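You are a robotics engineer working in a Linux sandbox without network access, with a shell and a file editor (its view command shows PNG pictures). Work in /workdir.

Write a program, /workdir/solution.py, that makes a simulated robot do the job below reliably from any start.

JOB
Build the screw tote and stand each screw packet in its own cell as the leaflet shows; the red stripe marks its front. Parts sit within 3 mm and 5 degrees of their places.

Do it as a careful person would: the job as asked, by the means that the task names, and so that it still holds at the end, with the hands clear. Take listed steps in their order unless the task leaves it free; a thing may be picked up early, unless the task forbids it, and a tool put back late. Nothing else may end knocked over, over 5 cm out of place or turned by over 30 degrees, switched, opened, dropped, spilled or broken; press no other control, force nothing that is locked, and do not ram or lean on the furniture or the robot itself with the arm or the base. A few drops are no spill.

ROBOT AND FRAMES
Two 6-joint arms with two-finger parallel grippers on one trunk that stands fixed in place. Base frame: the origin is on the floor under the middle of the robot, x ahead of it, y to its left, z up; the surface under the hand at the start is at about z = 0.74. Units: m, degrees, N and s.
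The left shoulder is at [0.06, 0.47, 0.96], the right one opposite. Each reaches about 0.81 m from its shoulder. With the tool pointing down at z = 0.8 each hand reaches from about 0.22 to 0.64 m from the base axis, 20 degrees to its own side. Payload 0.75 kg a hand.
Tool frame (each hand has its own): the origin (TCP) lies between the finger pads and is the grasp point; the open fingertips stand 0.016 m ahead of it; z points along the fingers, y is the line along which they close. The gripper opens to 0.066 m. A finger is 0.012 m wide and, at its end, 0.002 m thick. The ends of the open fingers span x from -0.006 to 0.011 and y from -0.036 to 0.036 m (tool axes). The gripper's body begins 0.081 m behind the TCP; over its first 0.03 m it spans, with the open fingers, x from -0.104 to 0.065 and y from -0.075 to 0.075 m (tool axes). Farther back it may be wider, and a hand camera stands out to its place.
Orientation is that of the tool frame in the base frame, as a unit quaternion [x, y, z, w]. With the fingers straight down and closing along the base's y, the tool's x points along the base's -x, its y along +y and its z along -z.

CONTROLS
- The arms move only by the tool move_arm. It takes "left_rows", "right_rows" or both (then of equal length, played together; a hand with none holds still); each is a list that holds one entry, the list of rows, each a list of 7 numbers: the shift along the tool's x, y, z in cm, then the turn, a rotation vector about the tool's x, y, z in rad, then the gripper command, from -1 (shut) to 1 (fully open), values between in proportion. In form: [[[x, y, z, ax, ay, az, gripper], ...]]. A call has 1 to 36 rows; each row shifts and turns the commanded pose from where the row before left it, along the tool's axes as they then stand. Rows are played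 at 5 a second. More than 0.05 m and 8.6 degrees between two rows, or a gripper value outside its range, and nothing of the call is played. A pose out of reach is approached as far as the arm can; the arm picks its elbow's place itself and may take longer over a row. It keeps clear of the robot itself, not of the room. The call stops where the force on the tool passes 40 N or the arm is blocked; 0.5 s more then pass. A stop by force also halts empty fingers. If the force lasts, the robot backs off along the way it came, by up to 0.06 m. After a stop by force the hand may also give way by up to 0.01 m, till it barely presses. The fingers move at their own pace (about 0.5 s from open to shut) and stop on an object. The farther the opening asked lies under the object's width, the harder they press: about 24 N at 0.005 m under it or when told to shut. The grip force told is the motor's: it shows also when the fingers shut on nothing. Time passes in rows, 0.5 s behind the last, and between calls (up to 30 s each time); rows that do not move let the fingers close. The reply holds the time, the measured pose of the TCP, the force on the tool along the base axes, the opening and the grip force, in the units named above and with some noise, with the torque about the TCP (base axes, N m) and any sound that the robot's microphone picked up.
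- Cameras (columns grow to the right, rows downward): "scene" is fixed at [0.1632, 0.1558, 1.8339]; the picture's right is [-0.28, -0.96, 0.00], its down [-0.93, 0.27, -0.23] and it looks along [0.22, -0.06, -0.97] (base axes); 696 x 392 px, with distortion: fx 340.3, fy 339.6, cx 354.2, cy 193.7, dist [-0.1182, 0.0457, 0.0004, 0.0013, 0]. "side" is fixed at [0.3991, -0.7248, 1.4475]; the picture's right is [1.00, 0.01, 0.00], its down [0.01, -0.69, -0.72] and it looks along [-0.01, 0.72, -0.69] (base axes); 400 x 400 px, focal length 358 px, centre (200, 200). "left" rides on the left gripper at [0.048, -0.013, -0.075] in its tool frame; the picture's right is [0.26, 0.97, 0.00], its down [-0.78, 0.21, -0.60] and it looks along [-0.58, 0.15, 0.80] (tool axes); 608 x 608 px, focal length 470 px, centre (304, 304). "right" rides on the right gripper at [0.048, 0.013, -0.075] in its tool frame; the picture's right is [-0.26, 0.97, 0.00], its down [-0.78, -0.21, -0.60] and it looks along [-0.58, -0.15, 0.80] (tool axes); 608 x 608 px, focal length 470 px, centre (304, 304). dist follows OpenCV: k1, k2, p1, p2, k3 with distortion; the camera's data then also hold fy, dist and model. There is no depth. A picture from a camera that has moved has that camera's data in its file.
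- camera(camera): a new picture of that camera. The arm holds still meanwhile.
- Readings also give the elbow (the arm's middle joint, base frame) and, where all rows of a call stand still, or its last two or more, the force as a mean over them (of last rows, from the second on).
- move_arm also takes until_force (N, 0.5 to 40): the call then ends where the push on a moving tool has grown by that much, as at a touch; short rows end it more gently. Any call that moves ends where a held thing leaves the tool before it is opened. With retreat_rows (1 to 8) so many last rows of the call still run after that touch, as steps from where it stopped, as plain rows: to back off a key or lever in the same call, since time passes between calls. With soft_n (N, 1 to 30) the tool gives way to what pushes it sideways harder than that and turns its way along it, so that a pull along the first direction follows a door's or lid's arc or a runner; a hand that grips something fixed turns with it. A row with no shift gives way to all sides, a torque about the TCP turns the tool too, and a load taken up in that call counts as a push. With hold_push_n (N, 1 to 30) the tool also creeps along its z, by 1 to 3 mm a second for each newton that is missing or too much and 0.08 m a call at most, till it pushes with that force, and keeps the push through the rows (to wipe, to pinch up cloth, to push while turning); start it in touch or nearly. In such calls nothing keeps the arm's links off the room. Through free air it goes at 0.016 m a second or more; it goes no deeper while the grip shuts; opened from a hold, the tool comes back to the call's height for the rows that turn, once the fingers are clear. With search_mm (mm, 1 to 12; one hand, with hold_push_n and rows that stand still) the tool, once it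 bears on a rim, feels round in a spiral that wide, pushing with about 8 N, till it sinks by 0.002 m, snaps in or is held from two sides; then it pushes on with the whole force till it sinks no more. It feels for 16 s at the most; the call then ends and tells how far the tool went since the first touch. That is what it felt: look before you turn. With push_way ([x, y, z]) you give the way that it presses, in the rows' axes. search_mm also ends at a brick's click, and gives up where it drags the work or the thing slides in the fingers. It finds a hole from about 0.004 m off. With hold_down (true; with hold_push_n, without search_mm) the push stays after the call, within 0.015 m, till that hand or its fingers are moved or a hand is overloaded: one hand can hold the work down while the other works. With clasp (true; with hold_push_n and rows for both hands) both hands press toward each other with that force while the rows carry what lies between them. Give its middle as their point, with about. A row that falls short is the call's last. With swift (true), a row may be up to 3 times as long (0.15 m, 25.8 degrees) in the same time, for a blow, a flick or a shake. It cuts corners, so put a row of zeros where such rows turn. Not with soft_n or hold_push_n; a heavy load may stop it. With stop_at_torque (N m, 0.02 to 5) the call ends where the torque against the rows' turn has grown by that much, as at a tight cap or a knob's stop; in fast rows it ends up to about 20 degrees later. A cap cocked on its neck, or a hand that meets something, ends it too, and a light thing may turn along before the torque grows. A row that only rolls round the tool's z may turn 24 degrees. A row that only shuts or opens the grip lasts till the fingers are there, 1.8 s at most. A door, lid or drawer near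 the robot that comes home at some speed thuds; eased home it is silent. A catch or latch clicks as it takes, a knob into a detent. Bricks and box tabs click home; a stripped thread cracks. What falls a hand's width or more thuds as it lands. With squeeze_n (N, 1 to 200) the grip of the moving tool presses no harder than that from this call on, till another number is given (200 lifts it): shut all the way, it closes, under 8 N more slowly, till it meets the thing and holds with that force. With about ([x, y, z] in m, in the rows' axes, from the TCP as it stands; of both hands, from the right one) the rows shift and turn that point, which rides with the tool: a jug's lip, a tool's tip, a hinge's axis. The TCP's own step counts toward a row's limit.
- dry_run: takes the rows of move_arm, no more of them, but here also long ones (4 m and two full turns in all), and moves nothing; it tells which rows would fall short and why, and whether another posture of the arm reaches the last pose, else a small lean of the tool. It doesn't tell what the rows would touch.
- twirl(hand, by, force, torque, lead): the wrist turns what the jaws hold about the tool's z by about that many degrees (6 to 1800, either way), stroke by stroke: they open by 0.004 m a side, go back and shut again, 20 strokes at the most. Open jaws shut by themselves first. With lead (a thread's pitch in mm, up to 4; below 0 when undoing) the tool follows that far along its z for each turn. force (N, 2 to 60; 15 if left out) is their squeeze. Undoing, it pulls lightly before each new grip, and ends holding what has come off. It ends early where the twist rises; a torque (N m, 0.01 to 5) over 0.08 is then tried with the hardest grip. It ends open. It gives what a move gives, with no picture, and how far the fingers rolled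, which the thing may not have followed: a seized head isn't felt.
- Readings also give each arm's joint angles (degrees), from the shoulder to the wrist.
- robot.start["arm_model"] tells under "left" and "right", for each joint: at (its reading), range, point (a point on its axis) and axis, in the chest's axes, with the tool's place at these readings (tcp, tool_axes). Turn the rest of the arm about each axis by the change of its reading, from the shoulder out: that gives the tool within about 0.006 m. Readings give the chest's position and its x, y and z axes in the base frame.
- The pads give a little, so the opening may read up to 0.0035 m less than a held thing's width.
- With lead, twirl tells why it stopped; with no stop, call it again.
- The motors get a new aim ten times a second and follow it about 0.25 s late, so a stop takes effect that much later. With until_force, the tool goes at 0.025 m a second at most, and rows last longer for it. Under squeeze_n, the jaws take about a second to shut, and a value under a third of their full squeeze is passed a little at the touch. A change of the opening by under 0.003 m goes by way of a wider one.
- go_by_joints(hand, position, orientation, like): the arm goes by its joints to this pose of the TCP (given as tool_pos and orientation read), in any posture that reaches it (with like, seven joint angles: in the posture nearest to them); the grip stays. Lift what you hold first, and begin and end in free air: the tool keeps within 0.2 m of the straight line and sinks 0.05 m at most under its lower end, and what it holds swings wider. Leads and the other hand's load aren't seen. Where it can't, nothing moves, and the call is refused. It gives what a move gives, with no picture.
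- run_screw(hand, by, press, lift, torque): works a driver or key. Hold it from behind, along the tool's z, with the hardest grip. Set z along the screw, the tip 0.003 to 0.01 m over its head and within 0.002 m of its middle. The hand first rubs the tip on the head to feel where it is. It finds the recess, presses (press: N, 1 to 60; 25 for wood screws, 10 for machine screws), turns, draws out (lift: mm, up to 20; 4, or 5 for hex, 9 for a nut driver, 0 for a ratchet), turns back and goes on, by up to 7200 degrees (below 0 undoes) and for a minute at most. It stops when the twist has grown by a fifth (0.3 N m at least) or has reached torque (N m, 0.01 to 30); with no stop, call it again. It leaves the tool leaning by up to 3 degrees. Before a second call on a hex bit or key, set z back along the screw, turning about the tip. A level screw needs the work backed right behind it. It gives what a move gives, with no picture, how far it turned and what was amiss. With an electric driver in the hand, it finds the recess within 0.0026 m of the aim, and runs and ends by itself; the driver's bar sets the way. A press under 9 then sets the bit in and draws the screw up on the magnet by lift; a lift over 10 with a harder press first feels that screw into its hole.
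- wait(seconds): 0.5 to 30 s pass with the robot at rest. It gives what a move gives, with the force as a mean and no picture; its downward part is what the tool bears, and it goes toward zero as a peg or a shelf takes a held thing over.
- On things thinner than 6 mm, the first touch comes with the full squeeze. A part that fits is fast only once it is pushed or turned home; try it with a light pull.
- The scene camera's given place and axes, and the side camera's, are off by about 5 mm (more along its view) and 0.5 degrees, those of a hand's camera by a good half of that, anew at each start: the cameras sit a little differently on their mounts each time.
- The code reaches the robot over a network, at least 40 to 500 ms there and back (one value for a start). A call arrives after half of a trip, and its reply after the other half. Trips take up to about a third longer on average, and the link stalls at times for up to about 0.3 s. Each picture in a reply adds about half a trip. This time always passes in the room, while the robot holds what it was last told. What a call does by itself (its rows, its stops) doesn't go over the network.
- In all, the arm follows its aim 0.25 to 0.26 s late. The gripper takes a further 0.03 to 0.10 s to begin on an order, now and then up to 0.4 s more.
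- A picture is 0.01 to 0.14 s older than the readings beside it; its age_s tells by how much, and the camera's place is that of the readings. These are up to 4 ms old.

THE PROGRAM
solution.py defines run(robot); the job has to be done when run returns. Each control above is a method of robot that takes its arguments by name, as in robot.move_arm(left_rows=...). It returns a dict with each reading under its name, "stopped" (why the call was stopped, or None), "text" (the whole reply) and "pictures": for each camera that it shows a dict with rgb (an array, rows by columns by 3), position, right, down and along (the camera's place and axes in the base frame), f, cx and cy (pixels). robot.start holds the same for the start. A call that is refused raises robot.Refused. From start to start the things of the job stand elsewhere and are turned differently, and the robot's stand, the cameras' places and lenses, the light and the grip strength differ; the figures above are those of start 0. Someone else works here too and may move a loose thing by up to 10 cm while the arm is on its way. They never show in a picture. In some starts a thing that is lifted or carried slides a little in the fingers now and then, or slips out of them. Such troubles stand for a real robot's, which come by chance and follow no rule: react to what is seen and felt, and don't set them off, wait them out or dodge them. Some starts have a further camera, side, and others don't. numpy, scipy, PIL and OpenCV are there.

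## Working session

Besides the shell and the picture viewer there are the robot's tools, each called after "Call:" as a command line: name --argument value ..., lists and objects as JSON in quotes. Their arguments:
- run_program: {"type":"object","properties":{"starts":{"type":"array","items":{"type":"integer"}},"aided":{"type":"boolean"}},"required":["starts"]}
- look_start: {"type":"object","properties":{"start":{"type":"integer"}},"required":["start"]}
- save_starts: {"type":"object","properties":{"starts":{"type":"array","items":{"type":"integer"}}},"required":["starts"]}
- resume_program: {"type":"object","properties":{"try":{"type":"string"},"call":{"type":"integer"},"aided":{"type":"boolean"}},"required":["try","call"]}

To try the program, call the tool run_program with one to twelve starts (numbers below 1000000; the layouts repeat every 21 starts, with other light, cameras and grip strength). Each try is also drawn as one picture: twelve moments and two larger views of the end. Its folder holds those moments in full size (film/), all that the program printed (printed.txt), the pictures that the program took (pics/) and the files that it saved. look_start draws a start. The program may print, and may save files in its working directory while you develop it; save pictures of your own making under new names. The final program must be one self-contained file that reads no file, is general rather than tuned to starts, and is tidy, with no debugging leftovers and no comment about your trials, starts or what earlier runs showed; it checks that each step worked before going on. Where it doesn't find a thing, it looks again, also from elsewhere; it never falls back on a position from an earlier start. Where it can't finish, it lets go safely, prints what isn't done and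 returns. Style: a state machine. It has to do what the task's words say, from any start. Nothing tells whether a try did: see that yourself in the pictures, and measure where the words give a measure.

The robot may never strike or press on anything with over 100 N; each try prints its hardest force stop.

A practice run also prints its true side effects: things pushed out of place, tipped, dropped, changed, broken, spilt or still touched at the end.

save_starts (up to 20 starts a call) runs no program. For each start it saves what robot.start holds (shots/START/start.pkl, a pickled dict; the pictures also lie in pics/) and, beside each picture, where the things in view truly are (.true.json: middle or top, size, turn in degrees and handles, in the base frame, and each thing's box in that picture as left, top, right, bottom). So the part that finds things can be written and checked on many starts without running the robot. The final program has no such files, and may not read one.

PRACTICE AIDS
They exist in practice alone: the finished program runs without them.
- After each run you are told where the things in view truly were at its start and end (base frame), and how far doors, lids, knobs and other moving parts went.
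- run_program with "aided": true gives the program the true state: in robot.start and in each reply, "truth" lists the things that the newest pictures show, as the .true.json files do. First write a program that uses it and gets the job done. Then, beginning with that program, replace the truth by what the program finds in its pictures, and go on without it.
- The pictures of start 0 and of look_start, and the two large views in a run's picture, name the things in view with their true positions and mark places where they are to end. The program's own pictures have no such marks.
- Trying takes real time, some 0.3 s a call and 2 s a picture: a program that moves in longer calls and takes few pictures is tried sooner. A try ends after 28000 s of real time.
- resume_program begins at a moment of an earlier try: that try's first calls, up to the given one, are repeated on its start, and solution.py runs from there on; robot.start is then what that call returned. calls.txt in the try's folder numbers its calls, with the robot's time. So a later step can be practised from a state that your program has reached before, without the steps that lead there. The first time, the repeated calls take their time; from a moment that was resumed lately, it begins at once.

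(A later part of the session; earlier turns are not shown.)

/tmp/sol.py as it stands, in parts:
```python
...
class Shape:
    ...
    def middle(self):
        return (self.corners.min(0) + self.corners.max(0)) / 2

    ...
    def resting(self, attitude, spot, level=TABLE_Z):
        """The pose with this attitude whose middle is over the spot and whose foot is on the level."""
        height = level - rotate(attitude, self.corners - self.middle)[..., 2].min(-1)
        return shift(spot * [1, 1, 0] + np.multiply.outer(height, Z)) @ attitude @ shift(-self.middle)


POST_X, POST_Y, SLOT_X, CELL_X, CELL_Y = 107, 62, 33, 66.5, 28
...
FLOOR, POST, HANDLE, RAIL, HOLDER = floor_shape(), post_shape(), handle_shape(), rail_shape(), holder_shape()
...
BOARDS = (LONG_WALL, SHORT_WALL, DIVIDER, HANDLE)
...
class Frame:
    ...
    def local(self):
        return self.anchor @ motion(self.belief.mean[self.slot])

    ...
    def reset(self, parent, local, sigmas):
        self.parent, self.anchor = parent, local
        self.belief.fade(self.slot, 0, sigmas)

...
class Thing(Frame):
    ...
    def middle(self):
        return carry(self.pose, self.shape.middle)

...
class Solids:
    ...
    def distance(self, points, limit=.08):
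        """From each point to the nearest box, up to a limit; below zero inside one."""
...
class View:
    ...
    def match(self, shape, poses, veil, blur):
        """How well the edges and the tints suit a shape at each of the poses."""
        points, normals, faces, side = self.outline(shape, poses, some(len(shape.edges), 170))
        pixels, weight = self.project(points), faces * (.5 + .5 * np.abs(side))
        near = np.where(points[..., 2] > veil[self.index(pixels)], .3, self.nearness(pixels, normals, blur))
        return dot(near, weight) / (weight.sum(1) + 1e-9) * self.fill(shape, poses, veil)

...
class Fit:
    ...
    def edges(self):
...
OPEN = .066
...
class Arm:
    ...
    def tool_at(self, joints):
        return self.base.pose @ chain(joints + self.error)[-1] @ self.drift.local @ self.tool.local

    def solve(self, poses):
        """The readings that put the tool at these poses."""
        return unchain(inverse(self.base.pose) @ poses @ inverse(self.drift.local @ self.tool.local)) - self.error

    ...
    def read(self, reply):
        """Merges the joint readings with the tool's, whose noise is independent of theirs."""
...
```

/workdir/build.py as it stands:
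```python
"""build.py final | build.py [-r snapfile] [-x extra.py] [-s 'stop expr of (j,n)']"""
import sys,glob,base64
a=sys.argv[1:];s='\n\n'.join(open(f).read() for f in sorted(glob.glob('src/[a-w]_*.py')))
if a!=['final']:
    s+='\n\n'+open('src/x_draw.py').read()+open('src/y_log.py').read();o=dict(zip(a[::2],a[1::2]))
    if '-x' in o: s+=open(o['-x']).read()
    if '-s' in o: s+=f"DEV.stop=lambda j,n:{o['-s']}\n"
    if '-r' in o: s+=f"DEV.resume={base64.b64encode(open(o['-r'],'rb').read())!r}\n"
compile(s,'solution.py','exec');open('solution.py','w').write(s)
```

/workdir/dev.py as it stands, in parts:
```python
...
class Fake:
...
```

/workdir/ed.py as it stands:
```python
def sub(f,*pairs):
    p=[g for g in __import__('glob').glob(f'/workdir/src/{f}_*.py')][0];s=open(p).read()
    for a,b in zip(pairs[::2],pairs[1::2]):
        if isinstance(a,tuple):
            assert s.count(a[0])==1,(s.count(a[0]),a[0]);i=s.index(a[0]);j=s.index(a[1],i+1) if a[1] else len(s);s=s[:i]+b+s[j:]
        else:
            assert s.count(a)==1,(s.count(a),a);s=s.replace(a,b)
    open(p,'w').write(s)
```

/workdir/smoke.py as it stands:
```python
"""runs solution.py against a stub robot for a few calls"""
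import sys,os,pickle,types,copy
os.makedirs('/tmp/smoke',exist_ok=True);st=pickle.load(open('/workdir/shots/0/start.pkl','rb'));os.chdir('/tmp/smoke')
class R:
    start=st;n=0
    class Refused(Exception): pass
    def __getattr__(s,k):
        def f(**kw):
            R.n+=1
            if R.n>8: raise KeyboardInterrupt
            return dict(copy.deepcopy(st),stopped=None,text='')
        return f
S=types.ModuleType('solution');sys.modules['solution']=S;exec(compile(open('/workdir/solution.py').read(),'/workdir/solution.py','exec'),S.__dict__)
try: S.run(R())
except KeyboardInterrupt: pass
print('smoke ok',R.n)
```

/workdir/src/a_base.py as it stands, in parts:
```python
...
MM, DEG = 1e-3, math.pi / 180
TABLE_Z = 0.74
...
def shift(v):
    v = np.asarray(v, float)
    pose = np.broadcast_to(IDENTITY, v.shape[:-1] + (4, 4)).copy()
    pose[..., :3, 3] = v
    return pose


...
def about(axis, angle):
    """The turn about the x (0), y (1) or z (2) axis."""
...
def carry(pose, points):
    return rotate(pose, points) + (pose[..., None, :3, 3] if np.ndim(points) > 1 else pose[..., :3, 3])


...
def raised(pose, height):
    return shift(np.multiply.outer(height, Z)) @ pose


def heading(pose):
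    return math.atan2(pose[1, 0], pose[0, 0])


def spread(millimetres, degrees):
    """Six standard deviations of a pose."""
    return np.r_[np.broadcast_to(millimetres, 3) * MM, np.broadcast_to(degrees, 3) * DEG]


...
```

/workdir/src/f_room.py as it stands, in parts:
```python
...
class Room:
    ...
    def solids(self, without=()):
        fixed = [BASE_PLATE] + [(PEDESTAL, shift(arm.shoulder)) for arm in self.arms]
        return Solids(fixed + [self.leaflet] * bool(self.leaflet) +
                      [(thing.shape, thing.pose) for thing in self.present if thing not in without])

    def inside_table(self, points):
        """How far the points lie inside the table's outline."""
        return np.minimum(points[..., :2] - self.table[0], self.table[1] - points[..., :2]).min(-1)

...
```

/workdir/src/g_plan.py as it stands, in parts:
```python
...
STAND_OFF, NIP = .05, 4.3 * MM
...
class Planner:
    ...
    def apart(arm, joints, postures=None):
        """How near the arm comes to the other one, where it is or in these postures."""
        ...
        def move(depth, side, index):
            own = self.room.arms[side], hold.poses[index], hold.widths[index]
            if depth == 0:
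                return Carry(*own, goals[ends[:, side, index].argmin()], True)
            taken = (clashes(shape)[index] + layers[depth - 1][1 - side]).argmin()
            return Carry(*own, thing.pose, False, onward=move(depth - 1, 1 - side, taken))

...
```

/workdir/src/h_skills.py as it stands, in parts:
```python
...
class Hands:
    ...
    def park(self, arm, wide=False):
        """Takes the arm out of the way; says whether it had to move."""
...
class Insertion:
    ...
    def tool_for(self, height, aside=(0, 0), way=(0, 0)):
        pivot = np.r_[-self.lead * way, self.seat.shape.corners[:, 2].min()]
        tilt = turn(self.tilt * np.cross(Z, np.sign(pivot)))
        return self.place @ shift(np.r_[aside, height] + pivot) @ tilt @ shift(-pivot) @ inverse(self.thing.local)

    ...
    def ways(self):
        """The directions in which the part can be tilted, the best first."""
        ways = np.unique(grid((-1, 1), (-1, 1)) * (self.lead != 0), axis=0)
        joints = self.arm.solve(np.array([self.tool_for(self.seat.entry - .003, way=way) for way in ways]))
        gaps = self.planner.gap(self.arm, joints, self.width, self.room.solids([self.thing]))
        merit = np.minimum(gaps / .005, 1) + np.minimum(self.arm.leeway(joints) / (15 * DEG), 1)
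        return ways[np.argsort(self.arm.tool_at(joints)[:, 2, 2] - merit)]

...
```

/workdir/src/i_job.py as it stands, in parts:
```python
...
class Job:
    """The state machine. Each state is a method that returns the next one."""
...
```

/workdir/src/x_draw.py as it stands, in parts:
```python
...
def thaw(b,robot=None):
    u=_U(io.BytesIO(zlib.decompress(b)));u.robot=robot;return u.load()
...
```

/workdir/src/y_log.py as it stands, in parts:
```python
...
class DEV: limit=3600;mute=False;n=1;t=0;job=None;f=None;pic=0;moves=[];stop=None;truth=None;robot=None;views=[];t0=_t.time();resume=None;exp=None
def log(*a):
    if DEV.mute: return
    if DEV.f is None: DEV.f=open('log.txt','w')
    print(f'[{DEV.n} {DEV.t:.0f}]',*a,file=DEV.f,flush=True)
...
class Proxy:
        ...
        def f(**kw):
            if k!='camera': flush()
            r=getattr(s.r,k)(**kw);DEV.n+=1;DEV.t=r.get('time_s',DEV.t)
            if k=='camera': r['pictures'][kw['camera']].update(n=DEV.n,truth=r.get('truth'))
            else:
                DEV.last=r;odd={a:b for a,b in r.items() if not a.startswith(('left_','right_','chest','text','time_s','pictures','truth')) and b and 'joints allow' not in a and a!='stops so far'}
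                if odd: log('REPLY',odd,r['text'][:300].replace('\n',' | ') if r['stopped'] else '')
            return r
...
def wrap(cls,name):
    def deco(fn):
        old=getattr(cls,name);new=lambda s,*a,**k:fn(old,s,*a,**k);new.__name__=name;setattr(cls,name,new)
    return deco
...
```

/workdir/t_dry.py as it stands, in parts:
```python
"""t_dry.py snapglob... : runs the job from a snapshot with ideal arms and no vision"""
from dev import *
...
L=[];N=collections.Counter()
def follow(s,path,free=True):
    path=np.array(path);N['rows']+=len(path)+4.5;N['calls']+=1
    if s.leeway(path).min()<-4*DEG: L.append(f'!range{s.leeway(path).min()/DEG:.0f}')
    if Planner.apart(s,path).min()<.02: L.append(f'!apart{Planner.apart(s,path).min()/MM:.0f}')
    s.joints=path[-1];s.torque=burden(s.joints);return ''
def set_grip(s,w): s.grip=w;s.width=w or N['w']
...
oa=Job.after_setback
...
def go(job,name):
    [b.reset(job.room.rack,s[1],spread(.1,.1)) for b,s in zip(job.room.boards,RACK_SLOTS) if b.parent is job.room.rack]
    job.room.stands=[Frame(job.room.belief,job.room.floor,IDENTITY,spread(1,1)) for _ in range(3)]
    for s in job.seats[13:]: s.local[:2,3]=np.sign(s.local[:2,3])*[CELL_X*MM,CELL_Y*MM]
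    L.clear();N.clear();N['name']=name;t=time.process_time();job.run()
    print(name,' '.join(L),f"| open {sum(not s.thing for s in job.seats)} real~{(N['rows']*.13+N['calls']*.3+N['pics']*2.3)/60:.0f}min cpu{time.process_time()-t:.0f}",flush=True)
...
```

```bash
cd /workdir; python3 - <<'E'
s=open('t_dry.py').read()
s=s.replace("[CELL_X*MM,CELL_Y*MM]\n","[CELL_X*MM,CELL_Y*MM];s.step=7+bool(s.local[0,3])\n")
s=s.replace("/MM:.0f}')\n    s.joints","/MM:.0f}{[f.name for f in traceback.extract_stack()][-4:-1]}')\n    s.joints")
s=s.replace("L.clear();N.clear();","job.milestones=set();L.clear();N.clear();")
open('t_dry.py','w').write(s)
E
cat > t_fall.py <<'E'
from t_dry import *
import re
rng=np.random.default_rng(int(sys.argv[1]));kinds=sys.argv[3:]
C=[]
for d in sorted(glob.glob('runs/026_start1000[12]*')):
    for l in open(d+'/log.txt'):
        m=re.match(r'\[(\d+) \d+\] STATE pick (.*) real',l)
        if m and int(m[1])>200: C.append((d,int(m[1]),m[2]))
for it in range(int(sys.argv[2])):
    k=kinds[it%len(kinds)];c=[x for x in C if k in x[2]];d,n,name=c[rng.integers(len(c))]
    job=thaw(open(f'{d}/s{n:04d}_pick.snap','rb').read(),Fake(None));th=job.thing;room=job.room
    if th.seat or not job.floor_near: continue
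    sol=room.solids([th]);a=th.middle
    for _ in range(500):
        spot=a+(room.floor.middle-a)*rng.uniform(0,.7)+rng.normal(size=3)*.04
        yaw=heading(th.pose)+rng.normal()*(.4 if th.shape in BOARDS else 5)
        p=th.shape.resting(about(2,yaw)@(lambda A:A if rng.random()<.5 else A.T)(th.shape.attitudes[rng.integers(1,len(th.shape.attitudes))]),spot)
        pts=carry(p,th.shape.edges[:,0])
        if sol.distance(pts).min()>.001 and room.inside_table(pts).min()>-.01: break
    th.reset(None,p,spread(.1,.1));job.state=job.choose
    job.verify=lambda:None;od=job.decide;job.decide=lambda:None if th.seat else od()
    Job.after_setback=lambda s:(L.append(f'\n  !!{sys.exc_info()[1]}'),N.update(sb=1),oa(s) if N['sb']<2 else None)[-1]
    go(job,f'{d[-2:]}@{n} {(th.middle[:2]/MM).round()} {(yaw/DEG)%360:.0f} gap{sol.distance(pts).min()/MM:.0f}')
E
export OMP_NUM_THREADS=1 OPENBLAS_NUM_THREADS=1; (python3 t_fall.py 1 20 long short div handle rail > /tmp/a.txt & python3 t_fall.py 2 24 post packet post > /tmp/b.txt; python3 t_dry.py $(ls runs/026_start100016/s*make_room.snap|head -1) >> /tmp/b.txt; wait); cat /tmp/a.txt /tmp/b.txt | sed 's/| open.*cpu/cpu/'
```

```text
17@440 [420. 239.] 230 gap14 lonL15* lonR49/15 cpu3
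18@420 [381. 231.] 292 gap2 shoL15* shoR40/15 cpu2
18@376 [509.  91.] 239 gap37 divL* divR31/15 cpu1
16@550 [506. 158.] 290 gap11 hanL15* hanR49/15 cpu2
18@611 [ 491. -218.] 314 gap6 raiR30* raiL41/15 cpu2
13@496 [388. 353.] 309 gap12 lonL15* lonR70/15 cpu2
13@529 [445. 318.] 290 gap80 shoL15* shoR40/15 cpu2
19@291 [474. 167.] 282 gap2 
  !!no way is found to seat the divider 
  !!no way is found to seat the divider cpu2
15@529 [536. 122.] 291 gap11 hanL15* hanR35/15 cpu2
20@585 [454. 490.] 199 gap17 raiL15* raiR70/15 cpu1
16@390 [316. 248.] 289 gap4 lonL15* lonR49/0 cpu4
22@454 [392. 256.] 268 gap42 shoL15* shoR49/15 cpu2
16@350 [485. 186.] 323 gap13 divL* divR37/15 cpu1
17@565 [556.  95.] 279 gap55 hanL15* hanR35/15 cpu1
20@646 [515. 534.] 196 gap56 raiL15* raiR53/15 cpu1
14@322 [246. 262.] 283 gap20 lonL15* lonR64/15 cpu3
15@406 [476.  99.] 241 gap2 shoL15* shoR40/15 cpu1
18@346 [479. 173.] 236 gap5 divL* divR31/15 cpu3
22@528 [450. 276.] 252 gap22 hanL15* hanR83/15 cpu1
22@592 [319. 280.] 252 gap18 raiL* raiR37/90* raiL45/15 cpu2
20@277 [507. 500.] 331 gap10 posL15* posR45 cpu1
15@806 [ 537. -200.] 128 gap80 greR* greR45* greR cpu14
16@278 [331. 239.] 25 gap3 posL45* posR cpu2
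20@225 [320. 353.] 218 gap58 posL30/60 cpu1
19@683 [ 438. -304.] 86 gap50 oraR30* oraL45* oraL cpu4
23@228 [313. 213.] 219 gap30 posL* posR45 cpu3
16@254 [304. 277.] 186 gap22 posL30/60 cpu1
23@774 [ 446. -202.] 84 gap68 yelR45* yelR cpu3
22@273 [448. 106.] 201 gap13 posL45 cpu1
22@218 [ 315. -155.] 229 gap6 posR15* posL45 cpu2
19@683 [ 331. -221.] 115 gap72 oraR45* oraL15* oraL cpu4
18@288 [ 331. -243.] 273 gap28 posR30/60* posR cpu4
15@207 [499. -80.] 312 gap43 posR15* posR45 cpu2
20@885 [530.  15.] 193 gap50 oraR30/60* oraL15* oraL cpu13
15@207 [515. -89.] 27 gap61 posR30/60 cpu2
17@278 [ 478. -328.] 59 gap28 posR30/60* posL15 cpu2
20@703 [488. -98.] 27 gap5 yelR15 oraR45* oraL cpu6
15@275 [559. 457.] 80 gap29 posL15* posR45 cpu1
16@203 [545. 120.] 38 gap68 posL15* posL45 cpu3
19@683 [ 506. -188.] 146 gap64 oraR30* oraL45* !apart9['set_down', 'lift', 'glide'] oraL cpu3
22@273 [605. 219.] 193 gap27 posL46* posL cpu2
18@239 [293. 201.] 267 gap41 posL* posL45 cpu1
17@838 [ 322. -163.] 32 gap8 oraR* oraR45 cpu2
17@256 [500. 160.] 23 gap55 posL45 cpu0
100016 posL posL raiR15 raiL15 purR holL floR15 posL posR15 posL posL15 divL divL lonL lonL shoL shoL30 hanL raiR15 raiL15 oraR yelR15 purR bluR30* bluL15 greR redR30 push[70.  0.] push[60.  0.] holL cpu46
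```

```bash
cd /workdir; cat > t.py <<'E'
from ed import sub
sub('h','''        arm.set_grip(min(arm.grip, spread_to))
''','''        sweep = arm.solve(raised(planned @ move.grasp, np.array([0, .05])))
        if not arm.other.held and self.planner.apart(arm, sweep).min() < .05:
            self.park(arm.other)
        arm.set_grip(min(arm.grip, spread_to))
''','''        arm.claims = arm.solve(np.array([self.tool_for(0), self.tool_for(self.seat.entry, way=self.ways()[0])]))
''','''        seated, entering = self.tool_for(0), self.tool_for(self.seat.entry, way=self.ways()[0])
        arm.claims = arm.solve(np.array([entering, seated, seated @ shift(-STAND_OFF * Z)]))
''')
E
python3 t.py; cat > x1.py <<'E'
ODDS=dict(post=.5,rail=.5,packet=.35,holder=.15);DROPPED=collections.Counter()
def _rng():
    if not hasattr(DEV,'rng'): DEV.rng=np.random.default_rng(int(abs(sum(DEV.robot.start['left_tool_pos'])*1e4+DEV.robot.start['right_tool_pos'][0]*1e8)))
    return DEV.rng
@wrap(Arm,'follow')
def _(old,s,path,*a,**k):
    th=s.held
    if 'truth' in DEV.robot.start and th and th.shape is not FLOOR and len(path)>7 and _tb.extract_stack()[-3].name=='reach' and not DEV.job.move.onward and not DEV.job.setbacks>1:
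        if _rng().random()<ODDS.get(th.shape.kind,.55)*.15**DROPPED[th]:
            low=carry(s.tool_at(np.array(path))@th.local,th.shape.corners)[...,2].min(1)[:30]-TABLE_Z
            ok=np.flatnonzero(low<(.075 if _rng().random()<.75 else .11))
            if len(ok):
                i=int(_rng().choice(ok));DROPPED[th]+=1;r=DEV.robot
                class R:
                    Refused=r.Refused;go_by_joints=r.go_by_joints
                    def move_arm(**kw):
                        (key,(rows,)),=kw.items();g=min(2*(s.width+.006)/OPEN-1,1)
                        rows=rows[:i+1]+[x[:6]+[g] for x in rows[i+1:i+3]]+[[0]*6+[g]]+[[0]*6+[-1]]*2
                        return dict(r.move_arm(**{key:[rows]}),stopped='injected')
                log('  DROP',th.name,i,len(path),round(low[i]/MM));s.robot=R
                try: old(s,path,*a,**k)
                finally: s.robot=r
    return old(s,path,*a,**k)
@wrap(Hands,'push_tote')
def _(old,s,way):
    global PUSH_STEP
    PUSH_STEP=float(_rng().choice([.006,.01,.016,.025]));log('  PUSH',PUSH_STEP,way/MM);old(s,way)
DEV.stop=lambda j,n:'truth' in DEV.robot.start and j.abandoned
DEV.limit=3100
E
python3 build.py -x x1.py && python3 smoke.py
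```

```text
smoke ok 9
```

```bash
cd /workdir && ls && cat x1.py && wc -l src/*.py solution.py
```

```text
build.py
cal1.pkl
cal1.py
cal2.py
cal3.py
dev.py
dims.py
ed.py
explib.py
fr1.pkl
fr1.py
fr2.py
fr3.py
geo1.py
geo2.py
lg
mont.py
ortho.py
ph.py
pics
plot.py
runs
shots
smoke.py
solution.py
src
src_025
src_026
st.py
start0
t.py
t1.py
t2.py
t_dims.py
t_dry.py
t_fall.py
t_leaf.py
t_scene.py
t_stock.py
t_track.py
tr.py
v
vis0.py
x1.py
x2.py
ODDS=dict(post=.5,rail=.5,packet=.35,holder=.15);DROPPED=collections.Counter()
def _rng():
    if not hasattr(DEV,'rng'): DEV.rng=np.random.default_rng(int(abs(sum(DEV.robot.start['left_tool_pos'])*1e4+DEV.robot.start['right_tool_pos'][0]*1e8)))
    return DEV.rng
@wrap(Arm,'follow')
def _(old,s,path,*a,**k):
    th=s.held
    if 'truth' in DEV.robot.start and th and th.shape is not FLOOR and len(path)>7 and _tb.extract_stack()[-3].name=='reach' and not DEV.job.move.onward and not DEV.job.setbacks>1:
        if _rng().random()<ODDS.get(th.shape.kind,.55)*.15**DROPPED[th]:
            low=carry(s.tool_at(np.array(path))@th.local,th.shape.corners)[...,2].min(1)[:30]-TABLE_Z
            ok=np.flatnonzero(low<(.075 if _rng().random()<.75 else .11))
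            if len(ok):
                i=int(_rng().choice(ok));DROPPED[th]+=1;r=DEV.robot
                class R:
                    Refused=r.Refused;go_by_joints=r.go_by_joints
                    def move_arm(**kw):
                        (key,(rows,)),=kw.items();g=min(2*(s.width+.006)/OPEN-1,1)
                        rows=rows[:i+1]+[x[:6]+[g] for x in rows[i+1:i+3]]+[[0]*6+[g]]+[[0]*6+[-1]]*2
                        return dict(r.move_arm(**{key:[rows]}),stopped='injected')
                log('  DROP',th.name,i,len(path),round(low[i]/MM));s.robot=R
                try: old(s,path,*a,**k)
                finally: s.robot=r
    return old(s,path,*a,**k)
@wrap(Hands,'push_tote')
def _(old,s,way):
    global PUSH_STEP
    PUSH_STEP=float(_rng().choice([.006,.01,.016,.025]));log('  PUSH',PUSH_STEP,way/MM);old(s,way)
DEV.stop=lambda j,n:'truth' in DEV.robot.start and j.abandoned
DEV.limit=3100
   118 src/a_base.py
   226 src/b_parts.py
   156 src/c_belief.py
   321 src/d_vision.py
   246 src/e_arm.py
   352 src/f_room.py
   359 src/g_plan.py
   466 src/h_skills.py
   415 src/i_job.py
    30 src/x_draw.py
    85 src/y_log.py
  2821 solution.py
  5595 total
```

```bash
cd /workdir && export OMP_NUM_THREADS=1 OPENBLAS_NUM_THREADS=1 && python3 build.py -x x1.py && python3 smoke.py
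```

```text
smoke ok 9
```

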